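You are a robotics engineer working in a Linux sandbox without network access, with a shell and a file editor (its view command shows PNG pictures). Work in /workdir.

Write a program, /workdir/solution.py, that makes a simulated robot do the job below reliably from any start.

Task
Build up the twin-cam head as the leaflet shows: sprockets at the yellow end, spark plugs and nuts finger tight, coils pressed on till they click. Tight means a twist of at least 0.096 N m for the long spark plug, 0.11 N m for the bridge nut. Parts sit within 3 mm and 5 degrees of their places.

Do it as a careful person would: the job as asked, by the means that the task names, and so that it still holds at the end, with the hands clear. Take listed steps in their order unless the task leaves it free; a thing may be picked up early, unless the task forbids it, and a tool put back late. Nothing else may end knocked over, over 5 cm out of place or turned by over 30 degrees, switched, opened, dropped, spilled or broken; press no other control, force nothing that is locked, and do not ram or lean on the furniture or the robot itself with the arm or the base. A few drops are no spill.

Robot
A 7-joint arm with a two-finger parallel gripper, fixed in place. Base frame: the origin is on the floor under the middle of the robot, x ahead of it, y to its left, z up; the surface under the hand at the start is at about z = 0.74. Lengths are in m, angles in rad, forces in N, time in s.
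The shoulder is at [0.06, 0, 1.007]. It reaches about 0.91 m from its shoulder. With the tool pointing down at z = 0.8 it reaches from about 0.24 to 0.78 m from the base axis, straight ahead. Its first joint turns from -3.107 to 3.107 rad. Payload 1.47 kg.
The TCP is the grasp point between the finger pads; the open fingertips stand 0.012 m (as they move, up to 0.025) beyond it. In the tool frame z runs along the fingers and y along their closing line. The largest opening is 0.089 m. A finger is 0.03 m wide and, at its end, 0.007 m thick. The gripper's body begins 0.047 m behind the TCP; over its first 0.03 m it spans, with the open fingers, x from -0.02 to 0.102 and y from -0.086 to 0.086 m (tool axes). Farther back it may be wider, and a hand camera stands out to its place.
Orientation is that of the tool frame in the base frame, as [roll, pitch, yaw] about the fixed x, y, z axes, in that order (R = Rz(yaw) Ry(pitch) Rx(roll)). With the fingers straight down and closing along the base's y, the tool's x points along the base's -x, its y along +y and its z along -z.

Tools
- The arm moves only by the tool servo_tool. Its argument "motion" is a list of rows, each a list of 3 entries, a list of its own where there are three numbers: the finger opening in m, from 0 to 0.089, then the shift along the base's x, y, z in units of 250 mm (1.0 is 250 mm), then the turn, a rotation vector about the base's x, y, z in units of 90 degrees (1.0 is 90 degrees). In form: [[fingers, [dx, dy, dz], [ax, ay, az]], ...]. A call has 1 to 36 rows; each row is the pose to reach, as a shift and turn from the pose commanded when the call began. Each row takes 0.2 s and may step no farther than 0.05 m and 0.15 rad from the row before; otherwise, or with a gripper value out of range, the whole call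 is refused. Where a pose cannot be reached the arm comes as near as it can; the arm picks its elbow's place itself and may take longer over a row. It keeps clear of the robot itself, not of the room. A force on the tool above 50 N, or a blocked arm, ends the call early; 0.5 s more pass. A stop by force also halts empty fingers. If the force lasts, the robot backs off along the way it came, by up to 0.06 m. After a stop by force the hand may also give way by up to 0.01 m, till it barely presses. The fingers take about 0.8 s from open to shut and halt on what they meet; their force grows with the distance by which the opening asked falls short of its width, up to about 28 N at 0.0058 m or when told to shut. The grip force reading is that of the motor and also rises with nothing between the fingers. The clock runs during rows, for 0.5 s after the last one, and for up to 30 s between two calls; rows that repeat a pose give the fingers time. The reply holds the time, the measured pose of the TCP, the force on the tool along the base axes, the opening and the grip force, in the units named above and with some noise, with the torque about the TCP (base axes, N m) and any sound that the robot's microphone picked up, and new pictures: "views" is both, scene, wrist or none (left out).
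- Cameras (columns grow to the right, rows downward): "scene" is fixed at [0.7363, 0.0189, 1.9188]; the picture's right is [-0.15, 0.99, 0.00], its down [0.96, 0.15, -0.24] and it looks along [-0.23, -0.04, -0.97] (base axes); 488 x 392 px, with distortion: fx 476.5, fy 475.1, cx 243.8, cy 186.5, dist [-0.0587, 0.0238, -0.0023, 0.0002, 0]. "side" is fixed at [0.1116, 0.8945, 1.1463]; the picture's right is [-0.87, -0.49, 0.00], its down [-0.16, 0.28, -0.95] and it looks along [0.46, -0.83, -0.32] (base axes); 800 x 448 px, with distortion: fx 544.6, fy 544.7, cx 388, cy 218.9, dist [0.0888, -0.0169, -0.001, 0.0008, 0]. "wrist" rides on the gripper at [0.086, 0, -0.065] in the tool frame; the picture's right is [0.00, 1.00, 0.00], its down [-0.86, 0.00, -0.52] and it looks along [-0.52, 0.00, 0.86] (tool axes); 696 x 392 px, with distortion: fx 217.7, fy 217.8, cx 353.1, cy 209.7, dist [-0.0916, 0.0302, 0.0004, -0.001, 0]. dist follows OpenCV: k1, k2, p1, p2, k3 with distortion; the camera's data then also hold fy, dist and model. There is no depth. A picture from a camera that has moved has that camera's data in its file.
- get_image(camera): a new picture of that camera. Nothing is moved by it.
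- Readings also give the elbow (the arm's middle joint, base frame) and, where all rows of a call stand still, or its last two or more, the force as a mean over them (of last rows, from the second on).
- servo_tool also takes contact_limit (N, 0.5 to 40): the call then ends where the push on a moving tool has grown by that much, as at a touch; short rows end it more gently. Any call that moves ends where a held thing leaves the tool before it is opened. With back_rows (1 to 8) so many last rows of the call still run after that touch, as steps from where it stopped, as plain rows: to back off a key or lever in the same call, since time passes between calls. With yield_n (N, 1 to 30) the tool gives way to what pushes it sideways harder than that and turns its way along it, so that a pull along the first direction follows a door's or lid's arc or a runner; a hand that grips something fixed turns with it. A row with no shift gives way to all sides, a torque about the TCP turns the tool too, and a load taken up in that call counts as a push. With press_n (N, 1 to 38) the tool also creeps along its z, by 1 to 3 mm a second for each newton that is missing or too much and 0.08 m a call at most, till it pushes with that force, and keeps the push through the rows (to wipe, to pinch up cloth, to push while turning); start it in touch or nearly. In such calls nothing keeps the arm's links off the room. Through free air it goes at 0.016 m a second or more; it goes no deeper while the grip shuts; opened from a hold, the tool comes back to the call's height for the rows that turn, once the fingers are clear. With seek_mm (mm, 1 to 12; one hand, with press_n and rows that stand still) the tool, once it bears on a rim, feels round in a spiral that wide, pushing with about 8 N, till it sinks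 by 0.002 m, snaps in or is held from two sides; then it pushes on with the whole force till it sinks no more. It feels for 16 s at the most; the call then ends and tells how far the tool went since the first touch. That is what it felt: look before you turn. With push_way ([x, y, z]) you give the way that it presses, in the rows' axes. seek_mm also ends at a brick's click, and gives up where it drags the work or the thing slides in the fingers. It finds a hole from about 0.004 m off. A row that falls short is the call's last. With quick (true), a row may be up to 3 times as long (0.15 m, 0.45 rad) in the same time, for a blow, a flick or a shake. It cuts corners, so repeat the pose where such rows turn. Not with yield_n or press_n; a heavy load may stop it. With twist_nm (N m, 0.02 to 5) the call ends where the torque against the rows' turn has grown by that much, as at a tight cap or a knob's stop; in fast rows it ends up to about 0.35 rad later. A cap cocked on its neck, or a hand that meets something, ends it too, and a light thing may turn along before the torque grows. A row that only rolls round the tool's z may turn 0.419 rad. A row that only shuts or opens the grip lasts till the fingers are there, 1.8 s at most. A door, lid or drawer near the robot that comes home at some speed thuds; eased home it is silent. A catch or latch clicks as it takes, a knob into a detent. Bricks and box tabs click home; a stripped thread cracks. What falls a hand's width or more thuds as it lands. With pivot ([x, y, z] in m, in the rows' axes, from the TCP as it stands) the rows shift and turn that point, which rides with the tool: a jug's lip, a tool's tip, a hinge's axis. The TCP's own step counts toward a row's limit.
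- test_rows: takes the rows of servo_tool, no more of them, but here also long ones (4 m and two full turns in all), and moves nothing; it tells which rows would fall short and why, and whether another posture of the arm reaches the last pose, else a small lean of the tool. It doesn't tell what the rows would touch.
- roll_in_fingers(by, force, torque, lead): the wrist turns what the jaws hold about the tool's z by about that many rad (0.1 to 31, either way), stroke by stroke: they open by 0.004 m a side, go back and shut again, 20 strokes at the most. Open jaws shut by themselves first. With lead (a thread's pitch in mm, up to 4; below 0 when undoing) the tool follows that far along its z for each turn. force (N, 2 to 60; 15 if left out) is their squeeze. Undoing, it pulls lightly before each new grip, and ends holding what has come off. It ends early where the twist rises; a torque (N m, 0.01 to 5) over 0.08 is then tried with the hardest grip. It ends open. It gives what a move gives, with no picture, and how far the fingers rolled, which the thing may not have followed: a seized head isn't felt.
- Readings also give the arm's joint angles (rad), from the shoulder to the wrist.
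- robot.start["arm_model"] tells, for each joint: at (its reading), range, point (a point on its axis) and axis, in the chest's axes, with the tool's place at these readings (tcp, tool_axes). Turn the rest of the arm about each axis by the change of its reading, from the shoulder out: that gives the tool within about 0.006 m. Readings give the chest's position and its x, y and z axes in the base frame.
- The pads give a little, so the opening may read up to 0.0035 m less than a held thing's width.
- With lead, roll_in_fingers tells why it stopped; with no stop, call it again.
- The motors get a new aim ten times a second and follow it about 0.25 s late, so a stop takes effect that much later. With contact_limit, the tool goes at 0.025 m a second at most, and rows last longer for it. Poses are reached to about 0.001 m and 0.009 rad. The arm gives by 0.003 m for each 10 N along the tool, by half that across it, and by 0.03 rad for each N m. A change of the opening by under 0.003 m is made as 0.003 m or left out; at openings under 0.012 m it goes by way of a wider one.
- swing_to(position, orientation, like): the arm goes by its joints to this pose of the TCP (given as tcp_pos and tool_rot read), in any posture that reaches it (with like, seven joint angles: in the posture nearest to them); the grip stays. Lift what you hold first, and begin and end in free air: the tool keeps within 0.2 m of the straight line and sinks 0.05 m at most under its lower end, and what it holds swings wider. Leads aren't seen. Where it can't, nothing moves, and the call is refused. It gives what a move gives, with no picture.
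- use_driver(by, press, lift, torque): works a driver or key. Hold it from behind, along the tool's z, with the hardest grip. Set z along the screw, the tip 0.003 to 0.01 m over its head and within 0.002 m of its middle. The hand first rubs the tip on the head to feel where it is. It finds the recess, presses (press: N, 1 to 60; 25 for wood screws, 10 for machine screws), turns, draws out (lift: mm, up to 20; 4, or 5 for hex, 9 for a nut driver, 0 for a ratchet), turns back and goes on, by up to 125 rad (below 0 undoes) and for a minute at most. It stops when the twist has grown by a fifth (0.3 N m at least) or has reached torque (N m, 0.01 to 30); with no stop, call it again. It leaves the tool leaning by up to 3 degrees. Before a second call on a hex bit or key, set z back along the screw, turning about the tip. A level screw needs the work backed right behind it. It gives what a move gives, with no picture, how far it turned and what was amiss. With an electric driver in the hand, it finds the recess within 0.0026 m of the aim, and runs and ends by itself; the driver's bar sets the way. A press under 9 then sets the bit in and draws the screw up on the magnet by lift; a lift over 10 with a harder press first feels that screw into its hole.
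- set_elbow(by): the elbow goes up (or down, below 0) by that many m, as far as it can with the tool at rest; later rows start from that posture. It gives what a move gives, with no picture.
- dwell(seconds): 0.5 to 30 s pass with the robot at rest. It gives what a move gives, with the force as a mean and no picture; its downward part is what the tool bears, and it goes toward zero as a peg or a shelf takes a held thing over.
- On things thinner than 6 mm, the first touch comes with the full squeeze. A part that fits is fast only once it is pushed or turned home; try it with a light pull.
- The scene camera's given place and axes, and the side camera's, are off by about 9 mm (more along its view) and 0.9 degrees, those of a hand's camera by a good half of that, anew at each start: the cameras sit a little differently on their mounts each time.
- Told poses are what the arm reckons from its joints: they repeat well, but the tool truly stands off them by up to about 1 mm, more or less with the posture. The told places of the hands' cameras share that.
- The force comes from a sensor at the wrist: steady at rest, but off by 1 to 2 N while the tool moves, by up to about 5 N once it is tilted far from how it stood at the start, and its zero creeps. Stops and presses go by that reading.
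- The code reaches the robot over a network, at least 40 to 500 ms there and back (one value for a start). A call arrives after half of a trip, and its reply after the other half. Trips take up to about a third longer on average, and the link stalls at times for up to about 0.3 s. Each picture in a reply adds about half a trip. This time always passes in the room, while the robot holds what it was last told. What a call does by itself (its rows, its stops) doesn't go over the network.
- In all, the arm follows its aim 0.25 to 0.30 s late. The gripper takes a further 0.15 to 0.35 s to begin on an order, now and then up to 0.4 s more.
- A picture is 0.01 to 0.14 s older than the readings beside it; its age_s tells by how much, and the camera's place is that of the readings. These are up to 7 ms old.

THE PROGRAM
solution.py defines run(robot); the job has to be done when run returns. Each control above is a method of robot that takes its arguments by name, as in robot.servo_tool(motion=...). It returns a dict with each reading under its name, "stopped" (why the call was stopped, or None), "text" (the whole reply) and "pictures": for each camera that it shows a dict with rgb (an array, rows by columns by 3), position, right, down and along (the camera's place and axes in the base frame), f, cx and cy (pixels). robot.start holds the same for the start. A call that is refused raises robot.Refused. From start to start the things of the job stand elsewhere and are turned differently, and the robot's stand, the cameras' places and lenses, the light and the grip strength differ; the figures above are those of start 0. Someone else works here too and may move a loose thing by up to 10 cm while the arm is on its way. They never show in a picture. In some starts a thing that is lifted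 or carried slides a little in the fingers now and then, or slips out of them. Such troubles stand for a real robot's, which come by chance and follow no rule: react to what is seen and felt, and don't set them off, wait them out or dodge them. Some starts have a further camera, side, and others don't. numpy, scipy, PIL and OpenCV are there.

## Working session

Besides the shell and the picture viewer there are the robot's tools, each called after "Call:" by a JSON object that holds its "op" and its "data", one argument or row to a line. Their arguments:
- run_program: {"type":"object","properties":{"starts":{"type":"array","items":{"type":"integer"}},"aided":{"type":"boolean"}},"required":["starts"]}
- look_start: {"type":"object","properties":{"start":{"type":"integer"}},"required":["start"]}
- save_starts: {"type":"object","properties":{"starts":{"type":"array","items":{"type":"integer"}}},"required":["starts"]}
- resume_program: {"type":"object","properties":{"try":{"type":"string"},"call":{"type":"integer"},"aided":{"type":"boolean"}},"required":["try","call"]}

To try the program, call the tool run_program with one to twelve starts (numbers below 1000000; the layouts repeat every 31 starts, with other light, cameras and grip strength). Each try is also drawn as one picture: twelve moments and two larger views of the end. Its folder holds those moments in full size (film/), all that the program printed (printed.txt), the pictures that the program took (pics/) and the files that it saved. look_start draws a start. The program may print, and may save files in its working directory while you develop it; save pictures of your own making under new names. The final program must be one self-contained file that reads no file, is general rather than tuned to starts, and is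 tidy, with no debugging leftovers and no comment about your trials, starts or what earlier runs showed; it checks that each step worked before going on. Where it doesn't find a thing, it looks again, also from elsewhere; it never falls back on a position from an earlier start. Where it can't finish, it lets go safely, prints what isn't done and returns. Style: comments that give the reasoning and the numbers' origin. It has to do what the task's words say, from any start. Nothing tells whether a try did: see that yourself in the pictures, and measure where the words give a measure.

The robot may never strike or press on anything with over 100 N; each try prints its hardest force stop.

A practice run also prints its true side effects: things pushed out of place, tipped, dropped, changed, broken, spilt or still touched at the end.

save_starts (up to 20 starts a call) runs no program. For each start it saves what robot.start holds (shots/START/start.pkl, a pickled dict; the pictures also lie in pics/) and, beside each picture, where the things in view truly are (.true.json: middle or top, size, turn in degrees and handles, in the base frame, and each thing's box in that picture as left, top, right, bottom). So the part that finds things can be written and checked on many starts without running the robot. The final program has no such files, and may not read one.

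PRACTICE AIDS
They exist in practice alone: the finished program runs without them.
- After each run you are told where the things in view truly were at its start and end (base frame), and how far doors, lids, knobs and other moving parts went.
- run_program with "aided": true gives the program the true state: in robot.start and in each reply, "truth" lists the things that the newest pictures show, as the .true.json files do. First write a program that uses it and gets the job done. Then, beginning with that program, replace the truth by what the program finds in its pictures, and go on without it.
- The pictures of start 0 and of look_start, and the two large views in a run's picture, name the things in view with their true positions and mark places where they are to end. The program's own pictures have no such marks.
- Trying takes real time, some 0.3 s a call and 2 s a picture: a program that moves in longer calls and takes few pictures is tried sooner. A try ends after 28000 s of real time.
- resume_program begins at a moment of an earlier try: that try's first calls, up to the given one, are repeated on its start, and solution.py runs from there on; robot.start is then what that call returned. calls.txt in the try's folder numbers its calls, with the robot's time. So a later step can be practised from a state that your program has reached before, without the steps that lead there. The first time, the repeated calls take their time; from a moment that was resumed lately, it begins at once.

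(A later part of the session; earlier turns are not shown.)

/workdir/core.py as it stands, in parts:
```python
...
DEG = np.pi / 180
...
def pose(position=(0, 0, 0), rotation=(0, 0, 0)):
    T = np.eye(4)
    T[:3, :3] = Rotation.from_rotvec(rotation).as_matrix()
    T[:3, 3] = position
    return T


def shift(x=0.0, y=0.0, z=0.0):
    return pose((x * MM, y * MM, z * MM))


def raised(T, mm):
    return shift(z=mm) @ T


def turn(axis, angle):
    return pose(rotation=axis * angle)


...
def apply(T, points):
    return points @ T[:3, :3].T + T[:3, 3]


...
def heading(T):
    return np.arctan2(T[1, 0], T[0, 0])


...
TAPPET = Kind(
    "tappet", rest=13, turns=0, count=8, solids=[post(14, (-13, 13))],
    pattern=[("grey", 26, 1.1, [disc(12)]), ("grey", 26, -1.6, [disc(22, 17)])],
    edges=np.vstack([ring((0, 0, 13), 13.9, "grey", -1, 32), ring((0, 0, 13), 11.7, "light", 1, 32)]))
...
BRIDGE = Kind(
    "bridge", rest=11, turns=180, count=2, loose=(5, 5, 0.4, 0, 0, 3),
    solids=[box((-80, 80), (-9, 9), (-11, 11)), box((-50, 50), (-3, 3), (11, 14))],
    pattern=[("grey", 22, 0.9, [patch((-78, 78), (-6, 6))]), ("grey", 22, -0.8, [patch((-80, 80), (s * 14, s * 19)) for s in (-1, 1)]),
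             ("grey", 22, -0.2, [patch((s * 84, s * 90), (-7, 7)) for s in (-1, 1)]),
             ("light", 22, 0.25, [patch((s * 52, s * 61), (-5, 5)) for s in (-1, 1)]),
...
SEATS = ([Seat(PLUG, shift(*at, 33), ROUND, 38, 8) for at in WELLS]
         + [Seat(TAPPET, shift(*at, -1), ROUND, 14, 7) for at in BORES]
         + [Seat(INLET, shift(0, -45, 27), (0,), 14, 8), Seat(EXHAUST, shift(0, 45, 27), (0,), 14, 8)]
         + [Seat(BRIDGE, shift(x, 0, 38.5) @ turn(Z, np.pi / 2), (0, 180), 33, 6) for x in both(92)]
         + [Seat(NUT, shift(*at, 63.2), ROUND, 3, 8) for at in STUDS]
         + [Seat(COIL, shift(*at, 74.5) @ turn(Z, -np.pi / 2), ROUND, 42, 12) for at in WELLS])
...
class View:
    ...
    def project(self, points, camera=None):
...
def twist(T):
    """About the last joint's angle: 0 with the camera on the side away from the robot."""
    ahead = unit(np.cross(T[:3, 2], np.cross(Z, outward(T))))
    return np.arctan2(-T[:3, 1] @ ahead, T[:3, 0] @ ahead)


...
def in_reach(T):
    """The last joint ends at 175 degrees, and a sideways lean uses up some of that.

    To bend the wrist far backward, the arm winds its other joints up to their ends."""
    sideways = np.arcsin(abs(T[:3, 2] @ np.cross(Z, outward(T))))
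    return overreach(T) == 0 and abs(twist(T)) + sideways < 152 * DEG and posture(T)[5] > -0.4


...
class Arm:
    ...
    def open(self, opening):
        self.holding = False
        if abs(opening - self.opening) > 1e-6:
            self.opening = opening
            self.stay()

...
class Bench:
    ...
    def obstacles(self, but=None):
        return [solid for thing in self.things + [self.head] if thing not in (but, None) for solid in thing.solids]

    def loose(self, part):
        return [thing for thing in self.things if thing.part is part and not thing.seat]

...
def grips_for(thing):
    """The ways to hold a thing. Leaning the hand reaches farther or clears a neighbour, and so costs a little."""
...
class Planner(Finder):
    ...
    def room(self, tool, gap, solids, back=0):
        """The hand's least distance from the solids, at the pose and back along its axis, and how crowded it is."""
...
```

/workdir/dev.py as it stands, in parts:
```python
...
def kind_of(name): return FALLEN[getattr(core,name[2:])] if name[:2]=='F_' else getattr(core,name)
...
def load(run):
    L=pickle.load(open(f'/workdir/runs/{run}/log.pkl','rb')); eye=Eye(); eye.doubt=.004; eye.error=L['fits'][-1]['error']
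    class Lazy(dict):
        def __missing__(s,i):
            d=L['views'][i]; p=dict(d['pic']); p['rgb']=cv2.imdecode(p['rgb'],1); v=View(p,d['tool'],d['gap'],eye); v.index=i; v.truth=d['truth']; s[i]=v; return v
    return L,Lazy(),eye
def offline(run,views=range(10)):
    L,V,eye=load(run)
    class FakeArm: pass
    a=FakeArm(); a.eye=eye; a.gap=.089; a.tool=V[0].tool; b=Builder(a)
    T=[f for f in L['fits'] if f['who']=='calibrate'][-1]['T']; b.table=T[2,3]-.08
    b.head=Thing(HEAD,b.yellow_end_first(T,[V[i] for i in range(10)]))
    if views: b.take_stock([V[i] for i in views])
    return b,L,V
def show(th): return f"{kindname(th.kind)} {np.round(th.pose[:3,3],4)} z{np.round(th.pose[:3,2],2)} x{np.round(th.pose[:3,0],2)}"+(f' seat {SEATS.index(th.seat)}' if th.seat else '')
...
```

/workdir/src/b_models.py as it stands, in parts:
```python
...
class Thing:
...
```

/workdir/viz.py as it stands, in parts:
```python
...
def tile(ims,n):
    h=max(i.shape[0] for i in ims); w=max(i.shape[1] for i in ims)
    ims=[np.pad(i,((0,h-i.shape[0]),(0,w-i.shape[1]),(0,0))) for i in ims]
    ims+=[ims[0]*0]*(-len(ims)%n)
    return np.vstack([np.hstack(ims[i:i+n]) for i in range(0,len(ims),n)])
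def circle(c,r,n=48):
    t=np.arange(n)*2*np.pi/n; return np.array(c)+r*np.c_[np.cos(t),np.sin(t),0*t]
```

```bash
cd /workdir && cat src/e_finder.py && cat dev.py && cat fin.py lg.sh
```

```text
# ---------------------------------------------------------------- looking closely, and looking again

class Finder(Bench):
    def __init__(self, arm):
        super().__init__(arm)
        self.overview = None        # of the head, as it was after the last finished step

    def is_over_head(self, thing):
        return np.all(np.abs((inv(self.head.pose) @ thing.pose)[:2, 3]) < (0.105, 0.085))

    def is_buried(self, thing):
        return self.is_over_head(thing) and thing.pose[2, 3] < self.head.pose[2, 3] - 0.006

    def look_over(self):
        """A picture of the whole head; it shows too whether the work has nudged it."""
        view = self.look_at(self.head.pose[:3, 3], range_=0.24)
        T, share = fit(HEAD, self.head.pose, [view], loose=(2, 2, 0.3, 0, 0, 1), obstacles=self.obstacles(self.head), start=3)
        if share > 0.6 and np.abs(apply(T, HEAD.hull) - apply(self.head.pose, HEAD.hull)).max() > 0.0015:
            for thing in self.things:
                if thing.seat:
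                    thing.pose = T @ inv(self.head.pose) @ thing.pose
            self.head.pose = T
        return view

    def look_round(self, thing, angles):
        """Pictures from 35 degrees off the vertical, at these angles from the thing's length."""
        range_ = 0.15 + 0.25 * np.ptp(thing.part.hull, axis=0).max()
        first = bearing(thing.pose) if thing.stands else heading(thing.level)
        return [self.look_at(thing.pose[:3, 3], turn(Z, first + angle * DEG)[:3, :3] @ (0.7, 0, 1), range_) for angle in angles]

    def matched(self, guess, thing, views, start, loose=None):
        """How well the thing's edges match once a guess of it has been moved onto them, and the guess after that."""
        T, share = fit(guess.kind, guess.pose, views, loose, guess.level, self.obstacles(thing), start=start)
        return share, Thing(guess.kind, T)

    def adopt(self, thing, found, views):
        """Takes over what was found; which way a coil's connector points is then made out from its head."""
        thing.kind, thing.pose = found.kind, found.pose
        if thing.part is COIL:
            thing.pose = turned_to_connector(thing.pose, views)
            if thing.stands:
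                thing.kind = STANDING_COIL
                for start in (4, 2):
                    thing.pose = self.matched(thing, thing, views, start, (3, 3, 3, 1, 1, 10))[1].pose

    def locate(self, thing):
        """Finds the thing anew, as somebody may have moved it, and returns the close pictures."""
        views = [self.look_at(thing.pose[:3, 3], range_=0.22 if thing.part in (INLET, EXHAUST) else 0.18)]
        if not thing.kind.stances:
            if thing.kind.loose[2] > 1:     # it may lie on something: look from both sides for its height and slope
                views += self.look_round(thing, (90, -90))
            share, found = self.matched(thing, thing, views, 8)
            if share > 0.6:
                self.adopt(thing, found, views)
                return views
        return self.examine(thing, views)

    def rested(self, thing, tops):
        """The thing lowered onto what is beneath it, at the slope that lets it sink deepest."""
        slopes = (0,) if thing.stands else np.arange(-30, 31, 3) * DEG
        poses = [thing.level @ turn(Y, slope) @ inv(thing.level) @ thing.pose for slope in slopes]
        poses = [raised(T, self.sunk(apply(T, thing.part.hull), tops) / MM) for T in poses]
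        return Thing(thing.kind, min(poses, key=lambda T: T[2, 3]))

    def examine(self, thing, views, is_known=True):
        """Looks at the thing from all round, and tries every way in which it may have come to rest.

        Where it is known or seated, it gets some credit. Edges that are not the thing's match by 0.45 at the most,
        save an empty bore's, which look like a tappet sunk deep into the deck."""
        part, kind = thing.part, FALLEN[thing.part]
        place = next(iter(self.sightings(part, views[:1], thing)), thing)
        views = views + self.look_round(place, (30, 150, -90)[len(views) // 3:])
        tops = self.relief(thing)
        # Without a pattern's match, only a piece of a long thing may have been seen.
        slides = (0, -14, 14, -28, 28) if place is thing and not is_known and part not in (TAPPET, NUT) else (0,)
        guesses = [(0, self.rested(Thing(kind, pose(place.pose[:3, 3], Z * heading(place.level)) @ shift(x) @ stance), tops))
                   for stance in kind.stances for x in slides]
        guesses += [(0, Thing(kind, seen.pose)) for seen in self.sightings(part, views, thing)[:2]] + [(0.1, thing)] * is_known
        guesses += [(0.1, Thing(kind, self.head.pose @ seat.pose)) for seat in self.free_seats(part)
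                    if norm((self.head.pose @ seat.pose - thing.pose)[:2, 3]) < 0.02]
        results = [(*self.matched(guess, thing, views, 8), credit) for credit, guess in guesses]
        share, found, credit = max([(0, thing, 0)] + [result for result in results if not self.is_buried(result[1])],
                                   key=lambda result: result[0] + result[2])
        if share + credit < 0.45 or any(apart(found.pose, other.pose) < 0.008 for other in self.things
                                        if other.part is part and other is not thing):
            raise Gone(thing)
        if part in (TAPPET, NUT, BRIDGE) and found.level[2, 2] > 0.97:
            found = self.flattened(found, thing, views, share, tops)
        if part is TAPPET and (found.stands or not is_known):
            found.pose = turned_to_shim(found.pose, views)
        elif part is TAPPET and found.axis @ thing.axis < 0:
            found.pose = found.pose @ UPSIDE_DOWN
        self.adopt(thing, found, views)
        thing.share = share
        thing.seat = next((seat for seat in self.free_seats(part) if self.sits(thing, seat)), None)
        return views

    def flattened(self, found, thing, views, share, tops):
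        """Short edges tell a tilt only to some 7 degrees, so a thing that matches about as well on a face stands on it."""
        if found.part is not BRIDGE and not found.stands:
            return found
        level = found.level
        flat = Thing(found.kind, pose(level[:3, 3], Z * heading(level)) @ inv(level) @ found.pose)
        depth = self.sunk(apply(flat.pose, flat.part.hull), 0 * tops)
        is_on_table = depth > -0.004
        flat.kind = replace(flat.kind, loose=(5, 5, 0.4 if is_on_table else 3, 0, 0, 3 * (found.part is BRIDGE)))
        flat.pose = raised(flat.pose, is_on_table * depth / MM)
        flat_share, flat = self.matched(flat, thing, views, 3)
        return flat if flat_share > share - 0.1 else found

    def free_seats(self, part):
        return [seat for seat in SEATS if seat.part is part and not self.on(seat)]

    def sits(self, thing, seat):
        """Its bore, studs or bearings hold a thing to its place and let it sink no lower, so this need only tell in from out."""
        goal = self.head.pose @ seat.pose
        off = min(norm(spin(thing.pose, goal @ turn(Z, angle * DEG))) for angle in seat.turns)
        step = (thing.pose - goal)[:3, 3]
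        return norm(step[:2]) < 0.003 and -0.005 < step[2] < 0.003 and off < 15 * DEG

    def sightings(self, part, views, near=None):
        """What looks like the part and is not known as something else, the best match first; near a thing, or anywhere in reach.

        It may lie on a fixture, but more likely on the table."""
        if near:
            centre, radius = near.pose[:2, 3], 0.045
            plan = Plan(views, self.table, centre - 0.2, centre + 0.2)
        else:
            centre, radius = SHOULDER[:2], 0.9
            cameras = np.array([view.camera[:2, 3] for view in views])
            plan = Plan(views, self.table, cameras.min(0) - 0.4, cameras.max(0) + 0.4)
        known = [solid for thing in self.things + [self.head] if thing is not near and thing.kind not in (TRAY, CRADLE, RACK)
                 for solid in thing.solids]
        free = ((widened(np.uint8(self.mat), 0.02)[self.plan.cells(plan.grid)] > 0) & ~plan.under(known, 0.002)
                & (norm(plan.grid - centre, axis=-1) < radius))
        matches = [(score - 0.002 * lift, Thing(kind, T)) for kind in LOOKS[part] for lift in (0, 12, 24, 36)
                   for score, T in plan.match(replace(kind, least=0.6 * kind.least), free, lift, most=4)]
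        found = []
        for _, thing in sorted(matches, key=lambda match: -match[0]):
            if all(thing.kind is not other.kind or norm((thing.pose - other.pose)[:2, 3]) > 0.02 for other in found):
                found.append(thing)
        return found

    def changes(self, part):
        """What has come onto the head since its last overview: grey on grey shows only against the older picture."""
        centre, view = self.head.pose[:2, 3], self.look_over()
        plans = [Plan([v], self.table, centre - 0.16, centre + 0.16) for v in (self.overview, view)]
        change = 0
        for colour in ("light", "blue"):
            old, new = (np.log(plan.layer(colour, DECK) + 0.05) for plan in plans)
            new -= np.median(new - old)
            change = np.maximum(change, np.maximum(new - widened(old, Plan.CELL), -widened(-old, Plan.CELL) - new))
        labels, count = ndimage.label(widened(np.uint8(change > 0.2), 0.004))
        blobs = sorted((plans[0].grid[labels == i + 1] for i in range(count)), key=len, reverse=True)
        tops, things = self.relief(), []
        for blob in blobs[:3]:
            middle, (length, width), angle = cv2.minAreaRect(np.float32(blob / MM))
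            # The blob lies where the line of sight meets the deck; the thing, where that line comes down on something.
            ray = np.linspace(view.camera[:3, 3], (*np.multiply(middle, MM), self.table + DECK * MM), 120)
            ray = np.vstack([ray, ray[1:] + ray[-1] - ray[0]])
            point = ray[np.argmax(ray[:, 2] < self.table + tops[self.plan.cells(ray)] + 0.01)]
            things += [Thing(FALLEN[part], pose(point, Z * (angle + 90 * (width > length)) * DEG) @ FALLEN[part].stances[0])]
        return things

    def suspects(self, part, last):
        """Rounds of looking for where a missing thing may be, from the likeliest place on."""
        def round_the_head():
            corners = [apply(self.head.pose, np.array([x, y, -DECK]) * MM) for x, y in product(both(130), both(110))]
            return [self.look_at(at, unit(at - self.head.pose[:3, 3]) + 1.5 * Z, 0.28) for at in corners]

        if last and self.is_over_head(last):
            yield lambda: [self.rested(last, self.relief())]
            yield lambda: self.changes(part)
        if last:
            yield lambda: self.sightings(part, [self.look_at(np.r_[last.pose[:2, 3], self.table], range_=0.33)])
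        yield lambda: self.sightings(part, self.sweep())
        yield lambda: self.changes(part)
        yield lambda: self.sightings(part, round_the_head())
        yield lambda: self.sightings(part, self.sweep(14))

    def search(self, part, last=None):
        """Looks for a missing thing, given how it was last seen; tells whether it turned up.

        In the open a thing's edges match by 0.6 or more. Less will do only if nothing better is seen anywhere."""
        examined, doubtful = [], []
        for look in self.suspects(part, last):
            suspects = []
            with suppress(Trouble):
                suspects = [thing for thing in look() if all(apart(thing.pose, T) > 0.008 for T in examined)]
            for thing in suspects[:3]:
                examined.append(thing.pose)
                self.things.append(thing)
                with suppress(Trouble):
                    self.examine(thing, [self.look_at(thing.pose[:3, 3], range_=0.2)], is_known=False)
                    if thing.share > 0.57:
                        return True
                    doubtful.append(thing)
                self.things.remove(thing)
        self.things += sorted(doubtful, key=lambda thing: thing.share)[-1:]
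        return bool(doubtful)
"""development harness: logs views and fits"""
import sys,pickle,time,traceback,resource
sys.path.insert(0,'/workdir')
import numpy as np, core, cv2
from core import *
np.set_printoptions(precision=4,suppress=True,linewidth=170)
LOG=dict(views=[],fits=[]); F=None
def log(*a):
    print(*a,file=F,flush=True)
def caller():
    f=sys._getframe(2)
    while f.f_code.co_name in('look','move','g','look_at','<listcomp>','travel','look_round'): f=f.f_back
    return f.f_code.co_name
def kindname(kind):
    n=[n for n,v in vars(core).items() if v is kind]
    return n[0] if n else 'F_'+[n for n,v in vars(core).items() if v is kind.part][0]
def kind_of(name): return FALLEN[getattr(core,name[2:])] if name[:2]=='F_' else getattr(core,name)
def install(robot):
    global F
    F=open('log.txt','w')
    look0=Arm.view
    def look(self):
        v=look0(self); v.index=len(LOG['views']); p=dict(self.reply['pictures']['wrist']); p['rgb']=cv2.imencode('.png',p['rgb'])[1]
        LOG['views'].append(dict(pic=p,tool=v.tool,gap=v.gap,truth=self.reply.get('truth'),time=self.reply['time'],q=self.reply['joint angles'],who=caller(),error=self.eye.error.copy()))
        log('  look',v.index,caller(),round(self.reply['time']),v.tool[:3,3],'q',np.round(self.reply['joint angles'],2)); return v
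    Arm.view=look
    fit0=core.fit
    def fit(kind,T,views,loose=None,axes=None,obstacles=(),**k):
        k.update(loose=loose,axes=axes,obstacles=obstacles)
        T2,share=fit0(kind,T,views,**k); f=sys._getframe(1)
        while f.f_code.co_name in('matched','<genexpr>','<listcomp>','g'): f=f.f_back
        who=f.f_code.co_name
        LOG['fits'].append(dict(kind=kindname(kind),T0=T.copy(),T=T2.copy(),views=[v.index for v in views],share=share,who=who,k={a:b for a,b in k.items() if a!='carried'},error=views[0].eye.error.copy()))
        if who not in('take_stock','examine','check_grip') or who=='examine' and share>.4 and kind.part not in(INLET,EXHAUST): log('  fit',len(LOG['fits'])-1,who,kind.name,[v.index for v in views],T2[:3,3],'d',np.round((T2-T)[:3,3]*1000,1),np.round(spin(T,T2)/DEG,1),'share',round(share,2))
        return T2,share
    core.fit=fit
    note0=Arm.note
    def note(self,r):
        if r['stopped'] or 'out of reach' in r['text'] or 'heard' in r['text']:
            log('  stop',sys._getframe(3).f_code.co_name,round(r['time']),r['tcp_pos'],'F',r['wrist_force'],'g',r['finger_gap'],r['stopped'],extra(r))
        elif sys._getframe(3).f_code.co_name=='screw': log('   stroke',round(r['time']),r['tcp_pos'],'F',r['wrist_force'],'T',r['ft_torque'],'g',r['finger_gap'],'q7',r['joint angles'][6])
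        return note0(self,r)
    Arm.note=note
    sw=robot.swing_to
    def swing_to(**k):
        try: return sw(**k)
        except robot.Refused as e: log('  REFUSED',e,np.round(k['position'],3),np.round(k.get('like',0),2)); raise
    robot.swing_to=swing_to
def extra(o):
    return [l[:200] for l in o['text'].split('\n') if l.split(':')[0] not in ('time','tcp_pos','tool_rot','wrist_force','ft_torque','finger_gap','grasp_force','joint angles','elbow','chest position','chest axes',"joints allow a turn about the tool's z of") and not (o['stopped'] and o['stopped'] in l)]
def save():
    pickle.dump(LOG,open('log.pkl','wb'))
def load(run):
    L=pickle.load(open(f'/workdir/runs/{run}/log.pkl','rb')); eye=Eye(); eye.doubt=.004; eye.error=L['fits'][-1]['error']
    class Lazy(dict):
        def __missing__(s,i):
            d=L['views'][i]; p=dict(d['pic']); p['rgb']=cv2.imdecode(p['rgb'],1); v=View(p,d['tool'],d['gap'],eye); v.index=i; v.truth=d['truth']; s[i]=v; return v
    return L,Lazy(),eye
def offline(run,views=range(10)):
    L,V,eye=load(run)
    class FakeArm: pass
    a=FakeArm(); a.eye=eye; a.gap=.089; a.tool=V[0].tool; b=Builder(a)
    T=[f for f in L['fits'] if f['who']=='calibrate'][-1]['T']; b.table=T[2,3]-.08
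    b.head=Thing(HEAD,b.yellow_end_first(T,[V[i] for i in range(10)]))
    if views: b.take_stock([V[i] for i in views])
    return b,L,V
def show(th): return f"{kindname(th.kind)} {np.round(th.pose[:3,3],4)} z{np.round(th.pose[:3,2],2)} x{np.round(th.pose[:3,0],2)}"+(f' seat {SEATS.index(th.seat)}' if th.seat else '')
def trace(cls,*names):
    for n in names:
        def wrapit(f,n=n):
            def g(self,*a,**k):
                t=time.time(); arm=getattr(self,'arm',self); lab=''
                if a and isinstance(a[0],Seat): lab=f'{SEATS.index(a[0])} {a[0].part.name}'
                if a and isinstance(a[0],Thing): lab=show(a[0])
                if n=='search': lab=a[0].name+' '+(show(a[1]) if len(a)>1 else '')
                if n=='put_down': lab=f'{np.round(a[0][:3,3],3)} z{np.round(a[0][:3,2],2)}'
                if n=='take': T=a[0].pose@a[1].tool; lab+=f' hand{np.round(T[:3,2],2)} twist {twist(T)/DEG:.0f} mounts {a[1].mounts}'
                if n in('fill','take','free_hand','put_down','search','examine'): log('>>',n,lab,round(arm.reply['time']))
                if n=='check_grip': before=self.grip; nf=len(LOG['fits'])
                try: r=f(self,*a,**k)
                except (Trouble,Missing) as e:
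                    if not getattr(e,'shown',0): log('!! TROUBLE',n,e,round(arm.reply['time'])); e.shown=1
                    raise
                except Exception: log(traceback.format_exc()); raise
                if n=='take_stock':
                    for th in self.things: log('   ',th.kind.name,th.pose[:3,3],round(heading(th.pose@inv(th.kind.stance))/DEG))
                if n=='check_grip':
                    fs=LOG['fits'][nf:]; D=self.grip.tool@inv(before.tool)
                    log('   grip',fs[0]['views'],'kept',round(fs[0]['share'],2),'best',round(max(x['share'] for x in fs[1:]),2),'gap',arm.gap,'' if self.grip is before else f'CHANGED {np.round(D[:3,3]*1000,1)} {np.round(spin(pose(),D)/DEG,1)}')
                if n=='examine': log('   found',show(a[0]),round(a[0].share,2))
                if n=='calibrate': log('eye',arm.eye.error,'table',round(self.table,4),'head',self.head.pose[:3,3],round(heading(self.head.pose)/DEG,2))
                if n in('shut','insert','screw','stay') and (n!='stay' or 'press_n' in k): log('  ',n,k or '',arm.tool[:3,3],'gap',arm.gap,'F',arm.reply['wrist_force'],'T',arm.reply['ft_torque'],round(a[0].rolled,2) if n=='screw' else '',extra(arm.reply))
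                if n=='fill': log('   real',round(time.time()-t),'rss',resource.getrusage(0).ru_maxrss//1024); LOG.setdefault('states',[]).append([(kindname(t.kind),t.pose.copy(),t.seat and SEATS.index(t.seat)) for t in self.things])
                return r
            return g
        setattr(cls,n,wrapit(getattr(cls,n)))
def main(robot,job=None):
    install(robot); trace(Builder,'fill','bring','finish','take','free_hand','put_down','take_stock','calibrate','insert','screw','search','examine','check_grip'); trace(Arm,'shut','stay')
    try: (job or core.run)(robot)
    except Exception: log(traceback.format_exc()); raise
    finally: save()
"""end state + troubles of runs"""
import sys,pickle,re,numpy as np
for run in sys.argv[1:]:
    L=pickle.load(open(f'/workdir/runs/{run}/log.pkl','rb')); t=L['views'][-1]['truth']
    txt=open(f'/workdir/runs/{run}/log.txt').read()
    print('==',run,'views',len(L['views']),'real',sum(map(int,re.findall(r' real (\d+)',txt))))
    if t: print('  tilts',[(x['name'][:6],x['tilt']) for x in t if x['tilt'] or 'shaft' in x['name']])
    print('  rolled',[float(x) for x in re.findall(r'   screw .*?\] ([\d.]+) \[',txt)])
    seen=[]
    for l in txt.split('\n'):
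        if re.search('TROUBLE|CHANGED|REFUSED|out of reach|>> search|limit at|Traceback|crack',l):
            l=re.sub(' +',' ',l)[:150]
            if l[:40] not in seen[-1:]: print('  ',l)
            seen.append(l[:40])
#!/bin/bash
# lg.sh run from to
sed -n "${2:-1},${3:-\$}p" runs/$1/log.txt | sed -e 's/ q \[.*//' -e "s/stopped in row [0-9]*: the force on the tool changed.*/touch/" -e "s/'mean force: [^]]*]'//" -e 's/  */ /g' | grep -v "look [0-9]* sweep" | cut -c1-200
```

```bash
cd /workdir && cat src/c_vision.py && cat ov.py viz.py
```

```text
# ---------------------------------------------------------------- pictures

def ramp(value, low, high):
    return np.clip((value - low) / (high - low), 0, 1)


class View:
    """A wrist picture, split into colour maps, with the pose of the tool that took it."""

    def __init__(self, picture, tool, gap, eye):
        self.tool, self.gap, self.eye = tool, gap, eye
        self.rgb = picture["rgb"]
        self.size = np.array(self.rgb.shape[1::-1])
        self.told = pose(picture["position"])
        self.told[:3, :3] = Rotation.from_matrix(np.transpose([picture[k] for k in ("right", "down", "along")])).as_matrix()
        self.focal = np.array([picture["f"], picture.get("fy", picture["f"])])
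        self.centre = np.array([picture["cx"], picture["cy"]])
        self.dist = picture.get("dist", [0] * 5)
        self.maps = eye.colour_maps(self.rgb)

    @property
    def camera(self):
        return nudged(self.told, self.eye.error)

    def project(self, points, camera=None):
        camera = self.camera if camera is None else camera
        q = (points - camera[:3, 3]) @ camera[:3, :3]
        depth = np.maximum(q[..., 2], 1e-3)
        x, y = np.clip(q[..., 0] / depth, -4, 4), np.clip(q[..., 1] / depth, -4, 4)
        k1, k2, p1, p2, k3 = self.dist
        r2 = x * x + y * y
        gain = 1 + r2 * (k1 + r2 * (k2 + r2 * k3))
        bent = [x * gain + 2 * p1 * x * y + p2 * (r2 + 2 * x * x), y * gain + p1 * (r2 + 2 * y * y) + 2 * p2 * x * y]
        return np.stack(bent, -1) * self.focal + self.centre

    def colour(self, name, uv, how=cv2.INTER_LINEAR):
        return sample(self.maps[COLOURS.index(name)].astype(np.float32), uv, how)

    def unhidden(self, carried=None):
        """1 where neither the hand nor what it carries is in the way."""
        points = hand_points(round(self.gap / MM))[0]
        points = apply(self.tool, points if carried is None else np.vstack([points, carried]))
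        depth = apply(inv(self.camera), points)[:, 2]
        radii = self.focal[0] * self.eye.doubt / np.maximum(depth, 0.02)
        mask = np.zeros(self.size[::-1], np.uint8)
        mask[3:-3, 3:-3] = 1
        for (u, v), radius in zip(self.project(points)[depth > 0.02], radii[depth > 0.02]):
            cv2.circle(mask, (int(u), int(v)), int(radius), 0, -1)
        return mask


def sample(image, uv, how=cv2.INTER_LINEAR):
    uv = np.asarray(uv, np.float32)
    return cv2.remap(image, uv[..., 0], uv[..., 1], how)


class Eye:
    """What is learnt about the wrist camera: how it sits on its mount, and its colour cast."""

    def __init__(self):
        self.error = np.zeros(6)
        self.doubt = 0.012          # m by which the fingers' outline is widened; smaller once calibrated
        self.mat = np.array([84.0, 110.0, 105.0])

    def colour_maps(self, rgb):
        """Materials are told apart by log ratios to the green mat's colour, which cancels exposure and cast."""
        sharp = rgb.astype(np.float32) + 5
        soft = cv2.GaussianBlur(sharp, (0, 0), 0.7)
        r, g, b = np.moveaxis(soft[::3, ::3], -1, 0)
        on_mat = (r < 0.86 * g) & (b > 0.8 * g) & (b < 1.08 * g) & (g > 50)
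        if on_mat.mean() > 0.05:
            self.mat = np.median(soft[::3, ::3][on_mat], axis=0)
        r, g, b = np.moveaxis(np.log(soft / self.mat.astype(np.float32)), -1, 0)
        redness, yellowness = r - g - 0.25, g - b + 0.085      # both are 0 on bare metal
        green, warm = ramp(-redness, 0.04, 0.2), ramp(yellowness, 0.08, 0.2)
        red, brass = ramp(redness - 0.4 * yellowness, 0.18, 0.5), ramp(yellowness, 0.38, 0.6)
        grey = (1 - green) * (1 - warm) * (1 - red)
        ruddy, light, blue = np.moveaxis(sharp / (2 * self.mat).astype(np.float32), -1, 0)
        wood, dark = warm * (1 - green) * (1 - brass) * (1 - red), ramp(-g, 0.2, 0.7) * (1 - green)
        maps = [light, blue, 0.8 * ruddy - blue, ruddy - 1.5 * light, green * (1 - brass), wood, brass * (1 - red), red, grey, dark]
        return np.stack(maps).astype(np.float16)


class Plan:
    """Pictures laid flat onto level planes and averaged: only what lies at a plane's height stays sharp."""
    CELL = 0.002

    def __init__(self, views, table, low, high):
        self.views, self.table, self.low = views, table, np.array(low, float)
        self.shape = tuple(fft.next_fast_len(int(n), True) for n in (np.array(high) - low) / self.CELL)
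        self.grid = self.low + np.moveaxis(np.indices(self.shape), 0, -1) * self.CELL
        self.masks = [view.unhidden() for view in views]
        self.layers = {}

    def cells(self, points):
        cells = np.rint((points[..., :2] - self.low) / self.CELL).astype(int)
        return tuple(np.moveaxis(np.clip(cells, 0, np.array(self.shape) - 1), -1, 0))

    def layer(self, colour, height):
        if (colour, height) not in self.layers:
            coarse = self.grid[::4, ::4]
            points = np.dstack([coarse, np.full(coarse.shape[:2], self.table + height * MM)])
            cells = np.moveaxis(np.indices(self.shape)[::-1], 0, -1) / 4
            total, weights = np.zeros(self.shape, np.float32), np.full(self.shape, 1e-4, np.float32)
            for view, mask in zip(self.views, self.masks):
                rays = view.camera[:3, 3] - points
                # Steep views count most: in them tall things hide least.
                steep = np.maximum(rays[..., 2] / norm(rays, axis=-1), 0) ** 6
                fine = sample(np.dstack([view.project(points), steep]).astype(np.float32), cells)
                weight = fine[..., 2] * sample(mask, fine[..., :2], cv2.INTER_NEAREST)
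                total += weight * view.colour(colour, fine[..., :2])
                weights += weight
            self.layers[colour, height] = total / weights
        return self.layers[colour, height]

    def score(self, kind, places, lift):
        """The pattern's score at places given as rows of x, y, yaw."""
        total = 0
        for colour, height, weight, patches in kind.pattern:
            points = np.vstack(patches)
            points = points[::1 + len(points) // 500] @ (1, 1j)
            at = (places[:, :1] + 1j * places[:, 1:2] + np.exp(1j * places[:, 2:]) * points - self.low @ (1, 1j)) / self.CELL
            total = total + weight * sample(self.layer(colour, height + lift), np.dstack([at.imag, at.real])).mean(1)
        return total

    def match(self, kind, allowed=True, lift=0, most=None):
        """The best separate matches of a kind's pattern, as (score, pose)."""
        step = 8 * DEG
        best, best_yaw = np.full(self.shape, -9.0), np.zeros(self.shape)
        spectra = {(c, h): fft.rfft2(self.layer(c, h + lift)) for c, h, _, _ in kind.pattern}
        for yaw in np.arange(0, max(kind.turns, 1) * DEG, step):
            kernels = {key: np.zeros(self.shape, np.float32) for key in spectra}
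            for colour, height, weight, patches in kind.pattern:
                at = -np.exp(1j * yaw) * (np.vstack(patches) @ (1, 1j)) / self.CELL
                cells = tuple(np.rint(v).astype(int) % n for v, n in zip((at.real, at.imag), self.shape))
                np.add.at(kernels[colour, height], cells, weight / len(at))
            score = fft.irfft2(sum(spectra[key] * fft.rfft2(kernels[key]) for key in spectra), self.shape)
            best_yaw[score > best] = yaw
            best = np.maximum(best, score)
        best = np.where(allowed, best, -9)
        found = []
        for _ in range(most or kind.count + 3):
            cell = np.unravel_index(best.argmax(), self.shape)
            if best[cell] < 0.6 * kind.least:
                break
            place = np.r_[self.grid[cell], best_yaw[cell]]
            for scale in (1, 0.5, 0.25):
                places = place + scale * np.array(list(product(*[range(-2, 3)] * 3))) * (
                    self.CELL, self.CELL, step / 4 if kind.turns else 0)
                scores = self.score(kind, places, lift)
                place = places[scores.argmax()]
            T = pose((*place[:2], self.table + (kind.rest + lift) * MM), Z * place[2]) @ kind.stance
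            best[self.under(placed(T, kind.solids), 0.006)] = -9
            best[norm(self.grid - self.grid[cell], axis=-1) < 0.012] = -9
            if scores.max() >= kind.least:
                found.append((scores.max(), T))
        return sorted(found, key=lambda match: -match[0])

    def under(self, solids, margin):
        """The cells beneath the solids."""
        covered = np.zeros(self.shape, np.uint8)
        for solid in solids:
            cells = (skin([solid], np.max(solid[1]) / 2)[:, :2] - self.low) / self.CELL
            cv2.fillConvexPoly(covered, cv2.convexHull(np.rint(cells[:, ::-1]).astype(np.int32)), 1)
        return cv2.distanceTransform(1 - covered, cv2.DIST_L2, 3) <= margin / self.CELL


def outline(kind, T, viewpoint):
    """The kind's edge points in its own frame, with limbs where they lie as seen from the viewpoint."""
    points, tangents, normals, radius = np.split(kind.edges[:, :10].copy(), (3, 6, 9), axis=1)
    to_camera = apply(inv(T), viewpoint) - points
    to_camera -= tangents * np.sum(to_camera * tangents, 1, keepdims=True)
    sine = np.abs(radius) / norm(to_camera, axis=1, keepdims=True)
    side = np.sign(radius) * np.cross(tangents, unit(to_camera))
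    rim = side * np.sqrt(1 - np.minimum(sine, 1) ** 2) + unit(to_camera) * sine
    return points + np.abs(radius) * rim, tangents, np.where(radius != 0, rim, normals)


def in_sight(view, mask, points, solids):
    """Which points are in the picture, with neither the mask nor a solid before them."""
    rays = points[:, None] + unit(view.camera[:3, 3] - points)[:, None] * np.r_[2:10:2, 10:90:5][:, None] * MM
    free = distance(rays.reshape(-1, 3), solids, 0.001).reshape(len(points), -1).min(1) > -0.0006
    return free & (sample(mask, view.project(points)[None], cv2.INTER_NEAREST)[0] > 0)


def find_edges(view, mask, kind, T, solids, reach):
    """Looks across each visible model edge, up to reach pixels, for the picture's edge.

    Returns the model points that found one, where they found it, the direction looked along, and how many looked."""
    own, tangents, normals = outline(kind, T, view.camera[:3, 3])
    points = apply(T, own)
    uv = view.project(points)
    across = unit(view.project(apply(T, own + 1e-4 * tangents)) - uv)[:, ::-1] * (1, -1)
    lean = np.sum(across * (view.project(apply(T, own + 1e-4 * normals)) - uv), 1)
    across *= np.sign(lean)[:, None]
    seen = in_sight(view, mask, points, solids)
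    offsets = np.arange(-reach - 1, reach + 1.01, 0.25)
    scans = uv[:, None] + offsets[:, None] * across[:, None]
    colours, rising = kind.edges[:, 10].astype(int), kind.edges[:, 11:]
    profiles = np.zeros((len(COLOURS), *scans.shape[:2]))
    for colour in {0, *colours}:
        profiles[colour] = view.colour(COLOURS[colour], scans, cv2.INTER_CUBIC)
    slopes = profiles[..., 6:] - profiles[..., :-6]
    slope = slopes[colours, np.arange(len(own))]
    # Noise passes twice as easily for an edge of either sign, so that has to be stronger.
    slope = np.where(rising == 0, np.maximum(np.abs(slope), np.abs(slopes[0])) - 0.02, slope * rising)
    left, middle, right, offsets = slope[:, :-2], slope[:, 1:-1], slope[:, 2:], offsets[4:-4]
    strength = np.where((middle >= left) & (middle >= right), middle, 0)
    best = np.arange(len(own)), np.argmax(strength * np.exp(-(offsets / reach) ** 2), 1)
    offset = offsets[best[1]] + 0.125 * (left - right)[best] / ((left + right - 2 * middle)[best] - 1e-9)
    found = seen & (strength[best] > 0.03)
    return own[found], (uv + offset[:, None] * across)[found], across[found], seen.sum()


def softened(misses, scale):
    """Misses beyond the scale belong to some other edge, and count for less and less (Cauchy's loss)."""
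    return np.sign(misses) * scale * np.sqrt(np.log1p((misses / scale) ** 2))


def fit(kind, T, views, loose=None, axes=None, obstacles=(), carried=None, start=6.0, calibrate=False):
    """Moves T, within what is loose, till the model's edges lie on the pictures' edges.

    Returns the pose and the share of the visible edge that matches to a pixel. loose counts along T's own axes
    or the given ones; start is how far (mm) the edges may be off at first. With calibrate, the camera's place
    on its mount is fitted too."""
    axes = T if axes is None else axes
    spread = np.array(kind.loose if loose is None else loose) * np.repeat([MM, DEG], 3)
    spread = np.r_[spread, np.repeat([0.008, 0.02], 3) * calibrate]
    free, eye = spread > 0, views[0].eye
    first_error, masks = eye.error.copy(), [view.unhidden(carried) for view in views]

    def unpack(x):
        step = np.zeros(12)
        step[free] = x * spread[free]
        return nudged(axes, step[:6]) @ inv(axes) @ T, first_error + step[6:]

    def misses(x):
        moved, error = unpack(x)
        return np.concatenate([np.sum((view.project(apply(moved, own), nudged(view.told, error)) - uv) * across, 1)
                               for view, (own, uv, across, _) in zip(views, finds)])

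    x = np.zeros(free.sum())
    for share in (1, 0.6, 0.35, 0.2, 0):
        now, eye.error = unpack(x)
        solids = placed(now, kind.solids) + list(obstacles)
        reaches = [np.clip(share * start * MM * view.focal[0] / apart(view.camera, now), 1.5, 14) for view in views]
        finds = [find_edges(view, mask, kind, now, solids, reach) for view, mask, reach in zip(views, masks, reaches)]
        x = least_squares(lambda x: np.r_[softened(misses(x), max(reaches) / 3), x], x, ftol=1e-4, xtol=1e-4).x
    now, eye.error = unpack(x)
    return now, np.sum(np.abs(misses(x)) < 1) / max(sum(find[3] for find in finds), 12)


def turned_to_connector(T, views):
    """A coil's pose, turned about its axis so that the grey connector and the black sides of its head match best."""
    connector = skin([box((19, 27), (-8, 8), (31, 43))], 0.004)
    side = skin([box((16, 16), (-10, 10), (31, 43))], 0.004)
    sides = np.vstack([apply(turn(Z, k * np.pi / 2), side) for k in (1, 2, 3)])
    masks = [view.unhidden() for view in views]

    def score(T):
        total = 0
        for view, mask in zip(views, masks):
            for points, solids, sign in ((connector, COIL.solids[:-1], -1), (sides, COIL.solids, 1)):
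                points = apply(T, points)
                uv = view.project(points)[None]
                black = ramp(-view.colour("light", uv), -0.42, -0.27)
                fits = view.colour("grey", uv) * (1 - black) if sign < 0 else black
                total += np.mean((fits - 0.5) * in_sight(view, mask, points, placed(T, solids)))
        return total

    return max((T @ turn(Z, angle * DEG) for angle in range(0, 360, 10)), key=score)


def turned_to_shim(T, views):
    """A tappet's pose with z toward its shim, which is evenly lit from some side; the hollow always shows floor and wall.

    Between the darkest and the brightest twentieth there is a fifth at most on a shim, and two fifths in a hollow."""
    def unevenness(T):
        face = apply(T @ shift(z=13), np.pad(disc(9.5), ((0, 0), (0, 1))))
        levels = [np.percentile(view.colour("light", view.project(face)[None]), (5, 95))
                  for view in views if unit(view.camera[:3, 3] - T[:3, 3]) @ T[:3, 2] > 0.3]
        return min([(high - low) / (high + 0.1) for low, high in levels], default=0.33)

    return min(T, T @ UPSIDE_DOWN, key=unevenness)
from dev import *
import viz
def overlay(v,kind,T,half=60,k=4,obst=(),extra=(),centre=None,edges=True):
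    P=T[:3,3] if centre is None else centre
    im=viz.zoom(v,P,half=half,k=k); uv0=v.project(P)
    def dot(q,c,r=1):
        for p in (q-uv0+half)*k: cv2.circle(im,(int(round(p[0])),int(round(p[1]))),r,c,-1)
    if edges:
        own,_,_=outline(kind,T,v.camera[:3,3]); pts=apply(T,own); m=v.unhidden()
        seen=in_sight(v,m,pts,placed(T,kind.solids)+list(obst))
        dot(v.project(pts[seen]),(0,255,255))
        o,uv,ac,n=find_edges(v,m,kind,T,placed(T,kind.solids)+list(obst),3)
        dot(uv,(255,0,255))
    for C in extra: dot(v.project(apply(T,np.array(C)*MM)),(0,255,0))
    return im
def poly(pts,n=8):
    pts=np.array(pts,float); return np.vstack([np.linspace(a,b,n,endpoint=False) for a,b in zip(pts,np.roll(pts,-1,0))])
def rect(x,y,z): return poly([(x[0],y[0],z),(x[1],y[0],z),(x[1],y[1],z),(x[0],y[1],z)])
from lib1 import *
def ortho(c,o,ax,ay,w,h,res=.00025,grid=.01):
    # picture of the plane through o spanned by ax (right), ay (up)
    xs=np.arange(-w/2,w/2+1e-9,res); ys=np.arange(h/2,-h/2-1e-9,-res)
    P=np.array(o)+xs[None,:,None]*np.array(ax)+ys[:,None,None]*np.array(ay)
    uv=c.project(P).astype(np.float32)
    im=cv2.remap(np.ascontiguousarray(c.rgb[:,:,::-1]),uv[...,0],uv[...,1],cv2.INTER_CUBIC)
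    if grid:
        for x in np.arange(-int(w/2/grid),int(w/2/grid)+1)*grid:
            for y in np.arange(-int(h/2/grid),int(h/2/grid)+1)*grid:
                p=(int(round((x+w/2)/res)),int(round((h/2-y)/res)))
                cv2.drawMarker(im,p,(0,0,255) if abs(x)<1e-6 or abs(y)<1e-6 else (0,255,255),cv2.MARKER_CROSS,5,1)
    return im
def zoom(c,P,half=40,k=6,curves=(),upright=False):
    uv=c.project(P); M=np.array([[1/k,0,uv[0]-half],[0,1/k,uv[1]-half]])
    im=cv2.warpAffine(np.ascontiguousarray(c.rgb[:,:,::-1]),M,(int(2*half*k),int(2*half*k)),flags=cv2.INTER_CUBIC|cv2.WARP_INVERSE_MAP)
    for C in curves:
        q=(c.project(C)-uv+half)*k
        for p in q.reshape(-1,2): cv2.circle(im,(int(round(p[0])),int(round(p[1]))),1,(0,0,255),-1)
    return im[::-1,::-1].copy() if upright else im
def tile(ims,n):
    h=max(i.shape[0] for i in ims); w=max(i.shape[1] for i in ims)
    ims=[np.pad(i,((0,h-i.shape[0]),(0,w-i.shape[1]),(0,0))) for i in ims]
    ims+=[ims[0]*0]*(-len(ims)%n)
    return np.vstack([np.hstack(ims[i:i+n]) for i in range(0,len(ims),n)])
def circle(c,r,n=48):
    t=np.arange(n)*2*np.pi/n; return np.array(c)+r*np.c_[np.cos(t),np.sin(t),0*t]
```

```bash
cd /workdir && ls runs | tail -30; ls runs/022_4 runs/022_4/* | head -40; tail -n 12 runs/022_4/log.txt | cut -c1-200; ls shots/0 shots/0/pics; python3 - <<'E'
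import json
d=json.load(open('/workdir/shots/4/pics/000_scene.true.json')) 
print(type(d)); 
for x in (d if isinstance(d,list) else d['things']): print(x)
E
```

```text
011_start1
011_start10
011_start3
011_start4
011_start6
011_start7
011_start8
012_start0
013_start8
014_start0
015_start0
015_start1
016_start0
016_start1
017_start0
017_start1
018_start0
018_start1
019_start0
020_start1
021_start0
021_start2
021_start5
021_start8
022_start3
022_start4
022_start6
022_start7
022_start8
022_start9
shots/0:
pics
start.pkl

shots/0/pics:
000_scene.json
000_scene.png
000_scene.true.json
000_side.json
000_side.png
000_side.true.json
000_wrist.json
000_wrist.png
000_wrist.true.json
<class 'dict'>
{'name': 'bucket tappet', 'centre': [0.564, 0.4, 0.753], 'size': [0.028, 0.028, 0.026], 'yaw': -121.0, 'tilt': 0, 'foot_top_z': [0.74, 0.766], 'box': [149, 201, 160, 211]}
{'name': 'bucket tappet', 'centre': [0.659, 0.561, 0.753], 'size': [0.028, 0.028, 0.026], 'yaw': -10.0, 'tilt': 0, 'foot_top_z': [0.74, 0.766], 'box': [91, 192, 103, 203]}
{'name': 'bucket tappet', 'centre': [0.446, 0.311, 0.753], 'size': [0.028, 0.028, 0.026], 'yaw': -122.0, 'tilt': 0, 'foot_top_z': [0.74, 0.766], 'box': [191, 224, 200, 234]}
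{'name': 'bucket tappet', 'centre': [0.741, 0.065, 0.753], 'size': [0.028, 0.028, 0.026], 'yaw': 95.0, 'tilt': 0, 'foot_top_z': [0.74, 0.766], 'box': [228, 114, 236, 123]}
{'name': 'bucket tappet', 'centre': [0.449, 0.486, 0.753], 'size': [0.028, 0.028, 0.026], 'yaw': 126.0, 'tilt': 0, 'foot_top_z': [0.74, 0.766], 'box': [136, 245, 147, 256]}
{'name': 'bucket tappet', 'centre': [0.772, 0.005, 0.753], 'size': [0.028, 0.028, 0.026], 'yaw': -152.0, 'tilt': 0, 'foot_top_z': [0.74, 0.766], 'box': [240, 99, 248, 110]}
{'name': 'bucket tappet', 'centre': [0.455, 0.134, 0.753], 'size': [0.028, 0.028, 0.026], 'yaw': -122.0, 'tilt': 0, 'foot_top_z': [0.74, 0.766], 'box': [243, 199, 252, 209]}
{'name': 'bucket tappet', 'centre': [0.443, 0.048, 0.753], 'size': [0.028, 0.028, 0.026], 'yaw': 158.0, 'tilt': 0, 'foot_top_z': [0.74, 0.766], 'box': [270, 191, 278, 202]}
{'name': 'inlet camshaft', 'centre': [0.658, -0.231, 0.783], 'size': [0.246, 0.071, 0.071], 'yaw': -83.0, 'tilt': 0, 'foot_top_z': [0.748, 0.819], 'box': [292, 81, 358, 124]}
{'name': 'exhaust camshaft', 'centre': [0.746, -0.211, 0.783], 'size': [0.229, 0.071, 0.071], 'yaw': -83.0, 'tilt': 0, 'foot_top_z': [0.748, 0.819], 'box': [276, 60, 340, 103]}
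{'name': 'cam bridge', 'centre': [0.501, 0.256, 0.752], 'size': [0.018, 0.16, 0.025], 'yaw': 174.0, 'tilt': 0, 'foot_top_z': [0.74, 0.765], 'box': [179, 195, 230, 217]}
{'name': 'cam bridge', 'centre': [0.545, 0.57, 0.752], 'size': [0.018, 0.16, 0.025], 'yaw': 60.0, 'tilt': 0, 'foot_top_z': [0.74, 0.765], 'box': [96, 207, 115, 259]}
{'name': 'long spark plug', 'centre': [0.503, -0.14, 0.788], 'size': [0.019, 0.019, 0.082], 'yaw': -89.0, 'tilt': 0, 'foot_top_z': [0.747, 0.829], 'box': [316, 148, 325, 159]}
{'name': 'long spark plug', 'centre': [0.504, -0.2, 0.788], 'size': [0.019, 0.019, 0.082], 'yaw': -89.0, 'tilt': 0, 'foot_top_z': [0.747, 0.829], 'box': [333, 141, 342, 152]}
{'name': 'pencil coil', 'centre': [0.439, -0.24, 0.754], 'size': [0.032, 0.043, 0.094], 'yaw': 99.0, 'tilt': 86, 'foot_top_z': [0.735, 0.773], 'box': [343, 150, 372, 176]}
{'name': 'pencil coil', 'centre': [0.497, -0.379, 0.76], 'size': [0.032, 0.043, 0.094], 'yaw': -92.0, 'tilt': 82, 'foot_top_z': [0.73, 0.79], 'box': [381, 129, 397, 144]}ls: cannot access 'runs/022_4': No such file or directory
ls: cannot access 'runs/022_4/*': No such file or directory
tail: cannot open 'runs/022_4/log.txt' for reading: No such file or directory
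```

```bash
cd /workdir && cat > d1.py <<'E'
from dev import *
import collections
def state(run,k=-1):
    b,L,V=offline(run)
    b.things=[Thing(kind_of(n),T,None if s is None else SEATS[s]) for n,T,s in L['states'][k]]
    return b,L,V
if __name__=='__main__':
  for run,part,si in (('022_start4',BRIDGE,13),('022_start6',TAPPET,9)):
    b,L,V=state(run)
    print(run,'head',b.head.pose[:3,3],heading(b.head.pose)/DEG)
    for t in b.things:
        if not t.seat: print('  ',show(t))
    th=b.loose(part)[0]
    G=grips_for(th)
    c=collections.Counter()
    for g in G:
        T=th.pose@g.tool
        r=(in_reach(T),in_reach(raised(T,40)),in_reach(T@shift(z=-60)))
        gap=b.room(T,g.width+g.spare,b.obstacles(th)+th.solids,60)[0] if all(r) else None
        c[r]+=1
        if all(r): print('   hand',np.round(T[:3,2],2),'twist',round(twist(T)/DEG),'mounts',g.mounts,'gap',round(gap*1000,1),'cost',round(g.cost,2))
    print(c)
E
python3 d1.py 2>&1 | cut -c1-160 | head -120
```

```text
022_start4 head [0.6202 0.05   0.821 ] -89.97450891225718
   LEAFLET [0.8425 0.0755 0.741 ] z[0. 0. 1.] x[1.  0.1 0. ]
   TRAY [0.688  0.3495 0.741 ] z[0. 0. 1.] x[0. 1. 0.]
   CRADLE [ 0.698  -0.2055  0.741 ] z[0. 0. 1.] x[-0.13  0.99  0.  ]
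   RACK [ 0.504 -0.237  0.741] z[0. 0. 1.] x[ 0. -1.  0.]
   BRIDGE [0.5451 0.5707 0.753 ] z[0. 0. 1.] x[-0.87  0.5   0.  ]
   COIL [ 0.4322 -0.2421  0.7543] z[ 0.15 -0.99  0.03] x[0.97 0.15 0.17]
   COIL [ 0.5    -0.3842  0.7579] z[0.96 0.24 0.12] x[-0.26  0.83  0.5 ]
   NUT [0.5437 0.4741 0.7469] z[0. 0. 1.] x[1. 0. 0.]
   NUT [0.4558 0.3621 0.747 ] z[0. 0. 1.] x[1. 0. 0.]
   NUT [0.4108 0.3897 0.747 ] z[0. 0. 1.] x[1. 0. 0.]
   NUT [0.5738 0.2585 0.747 ] z[0. 0. 1.] x[1. 0. 0.]
Counter({(False, False, False): 114})
022_start6 head [ 0.57   -0.0993  0.821 ] -89.93176525242149
   LEAFLET [ 0.76  -0.083  0.741] z[0. 0. 1.] x[1.   0.01 0.  ]
   TRAY [0.639  0.1995 0.741 ] z[0. 0. 1.] x[0. 1. 0.]
   CRADLE [ 0.6325 -0.34    0.741 ] z[0. 0. 1.] x[-0.06  1.    0.  ]
   RACK [ 0.436 -0.395  0.741] z[0. 0. 1.] x[-0.47 -0.88  0.  ]
   INLET [ 0.5894 -0.3425  0.783 ] z[ 0. -0.  1.] x[ 0.06 -1.   -0.  ]
   EXHAUST [ 0.6793 -0.3371  0.7836] z[-0.  0.  1.] x[ 0.06 -1.    0.  ]
   BRIDGE [0.3933 0.0188 0.7519] z[0. 0. 1.] x[-0.2   0.98  0.  ]
   BRIDGE [0.4563 0.0578 0.7521] z[0. 0. 1.] x[0.01 1.   0.  ]
   COIL [ 0.4409 -0.5905  0.7546] z[-0.98  0.17  0.05] x[0.08 0.16 0.98]
   COIL [ 0.3386 -0.4346  0.7538] z[0.88 0.44 0.17] x[-0.44  0.9   0.  ]
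   TAPPET [0.8379 0.1658 0.7545] z[0. 0. 1.] x[1. 0. 0.]
   NUT [1.0336 0.0739 0.747 ] z[0. 0. 1.] x[1. 0. 0.]
   NUT [0.4324 0.1857 0.7469] z[0. 0. 1.] x[1. 0. 0.]
   NUT [0.5407 0.2146 0.747 ] z[0. 0. 1.] x[1. 0. 0.]
   NUT [0.4219 0.2257 0.747 ] z[0. 0. 1.] x[1. 0. 0.]
   hand [ 0.5  -0.   -0.87] twist 11 mounts False gap -4.4 cost 1.0
   hand [ 0.71 -0.   -0.71] twist 9 mounts False gap -4.4 cost 1.5
   hand [ 0.48  0.13 -0.87] twist -3 mounts False gap -4.5 cost 1.0
   hand [ 0.68  0.18 -0.71] twist -2 mounts False gap -4.5 cost 1.5
   hand [ 0.43  0.25 -0.87] twist -16 mounts False gap -4.5 cost 1.0
   hand [ 0.61  0.35 -0.71] twist -13 mounts False gap -4.5 cost 1.5
   hand [ 0.35  0.35 -0.87] twist -30 mounts False gap -4.5 cost 1.0
   hand [ 0.5   0.5  -0.71] twist -25 mounts False gap -4.5 cost 1.5
   hand [ 0.35  0.61 -0.71] twist -39 mounts False gap -4.5 cost 1.5
   hand [ 0.43 -0.25 -0.87] twist 39 mounts False gap -4.5 cost 1.0
   hand [ 0.61 -0.35 -0.71] twist 33 mounts False gap -4.1 cost 1.5
   hand [ 0.48 -0.13 -0.87] twist 24 mounts False gap -4.5 cost 1.0
   hand [ 0.68 -0.18 -0.71] twist 20 mounts False gap -4.3 cost 1.5
Counter({(False, False, False): 177, (True, True, True): 13, (False, False, True): 2})
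```

```bash
cd /workdir && cat > d2.py <<'E'
from d1 import *
import viz
b,L,V=state('022_start6')
th=b.loose(TAPPET)[0]; lf=[t for t in b.things if t.kind is LEAFLET][0]
ims=[]
edge=[apply(lf.pose@turn(Y,25*DEG),np.linspace((0,s*.213,0),(0,s*.213,.305),30)) for s in(-1,1)]+[apply(lf.pose,np.linspace((0,s*.213,0),(.19,s*.213,0),20)) for s in(-1,1)]
for i in (1,2,8,len(L['views'])-1):
    v=V[i]; im=np.ascontiguousarray(v.rgb[:,:,::-1]).copy()
    for C in edge+[np.array([t.pose[:3,3] for t in b.loose(NUT)])]:
        for p in v.project(C): cv2.circle(im,(int(p[0]),int(p[1])),1 if len(C)>5 else 6,(0,0,255),-1 if len(C)>5 else 1)
    ims.append(im)
cv2.imwrite('v/a.png',viz.tile(ims,2))
E
python3 d2.py
```

```text
(no output)
```

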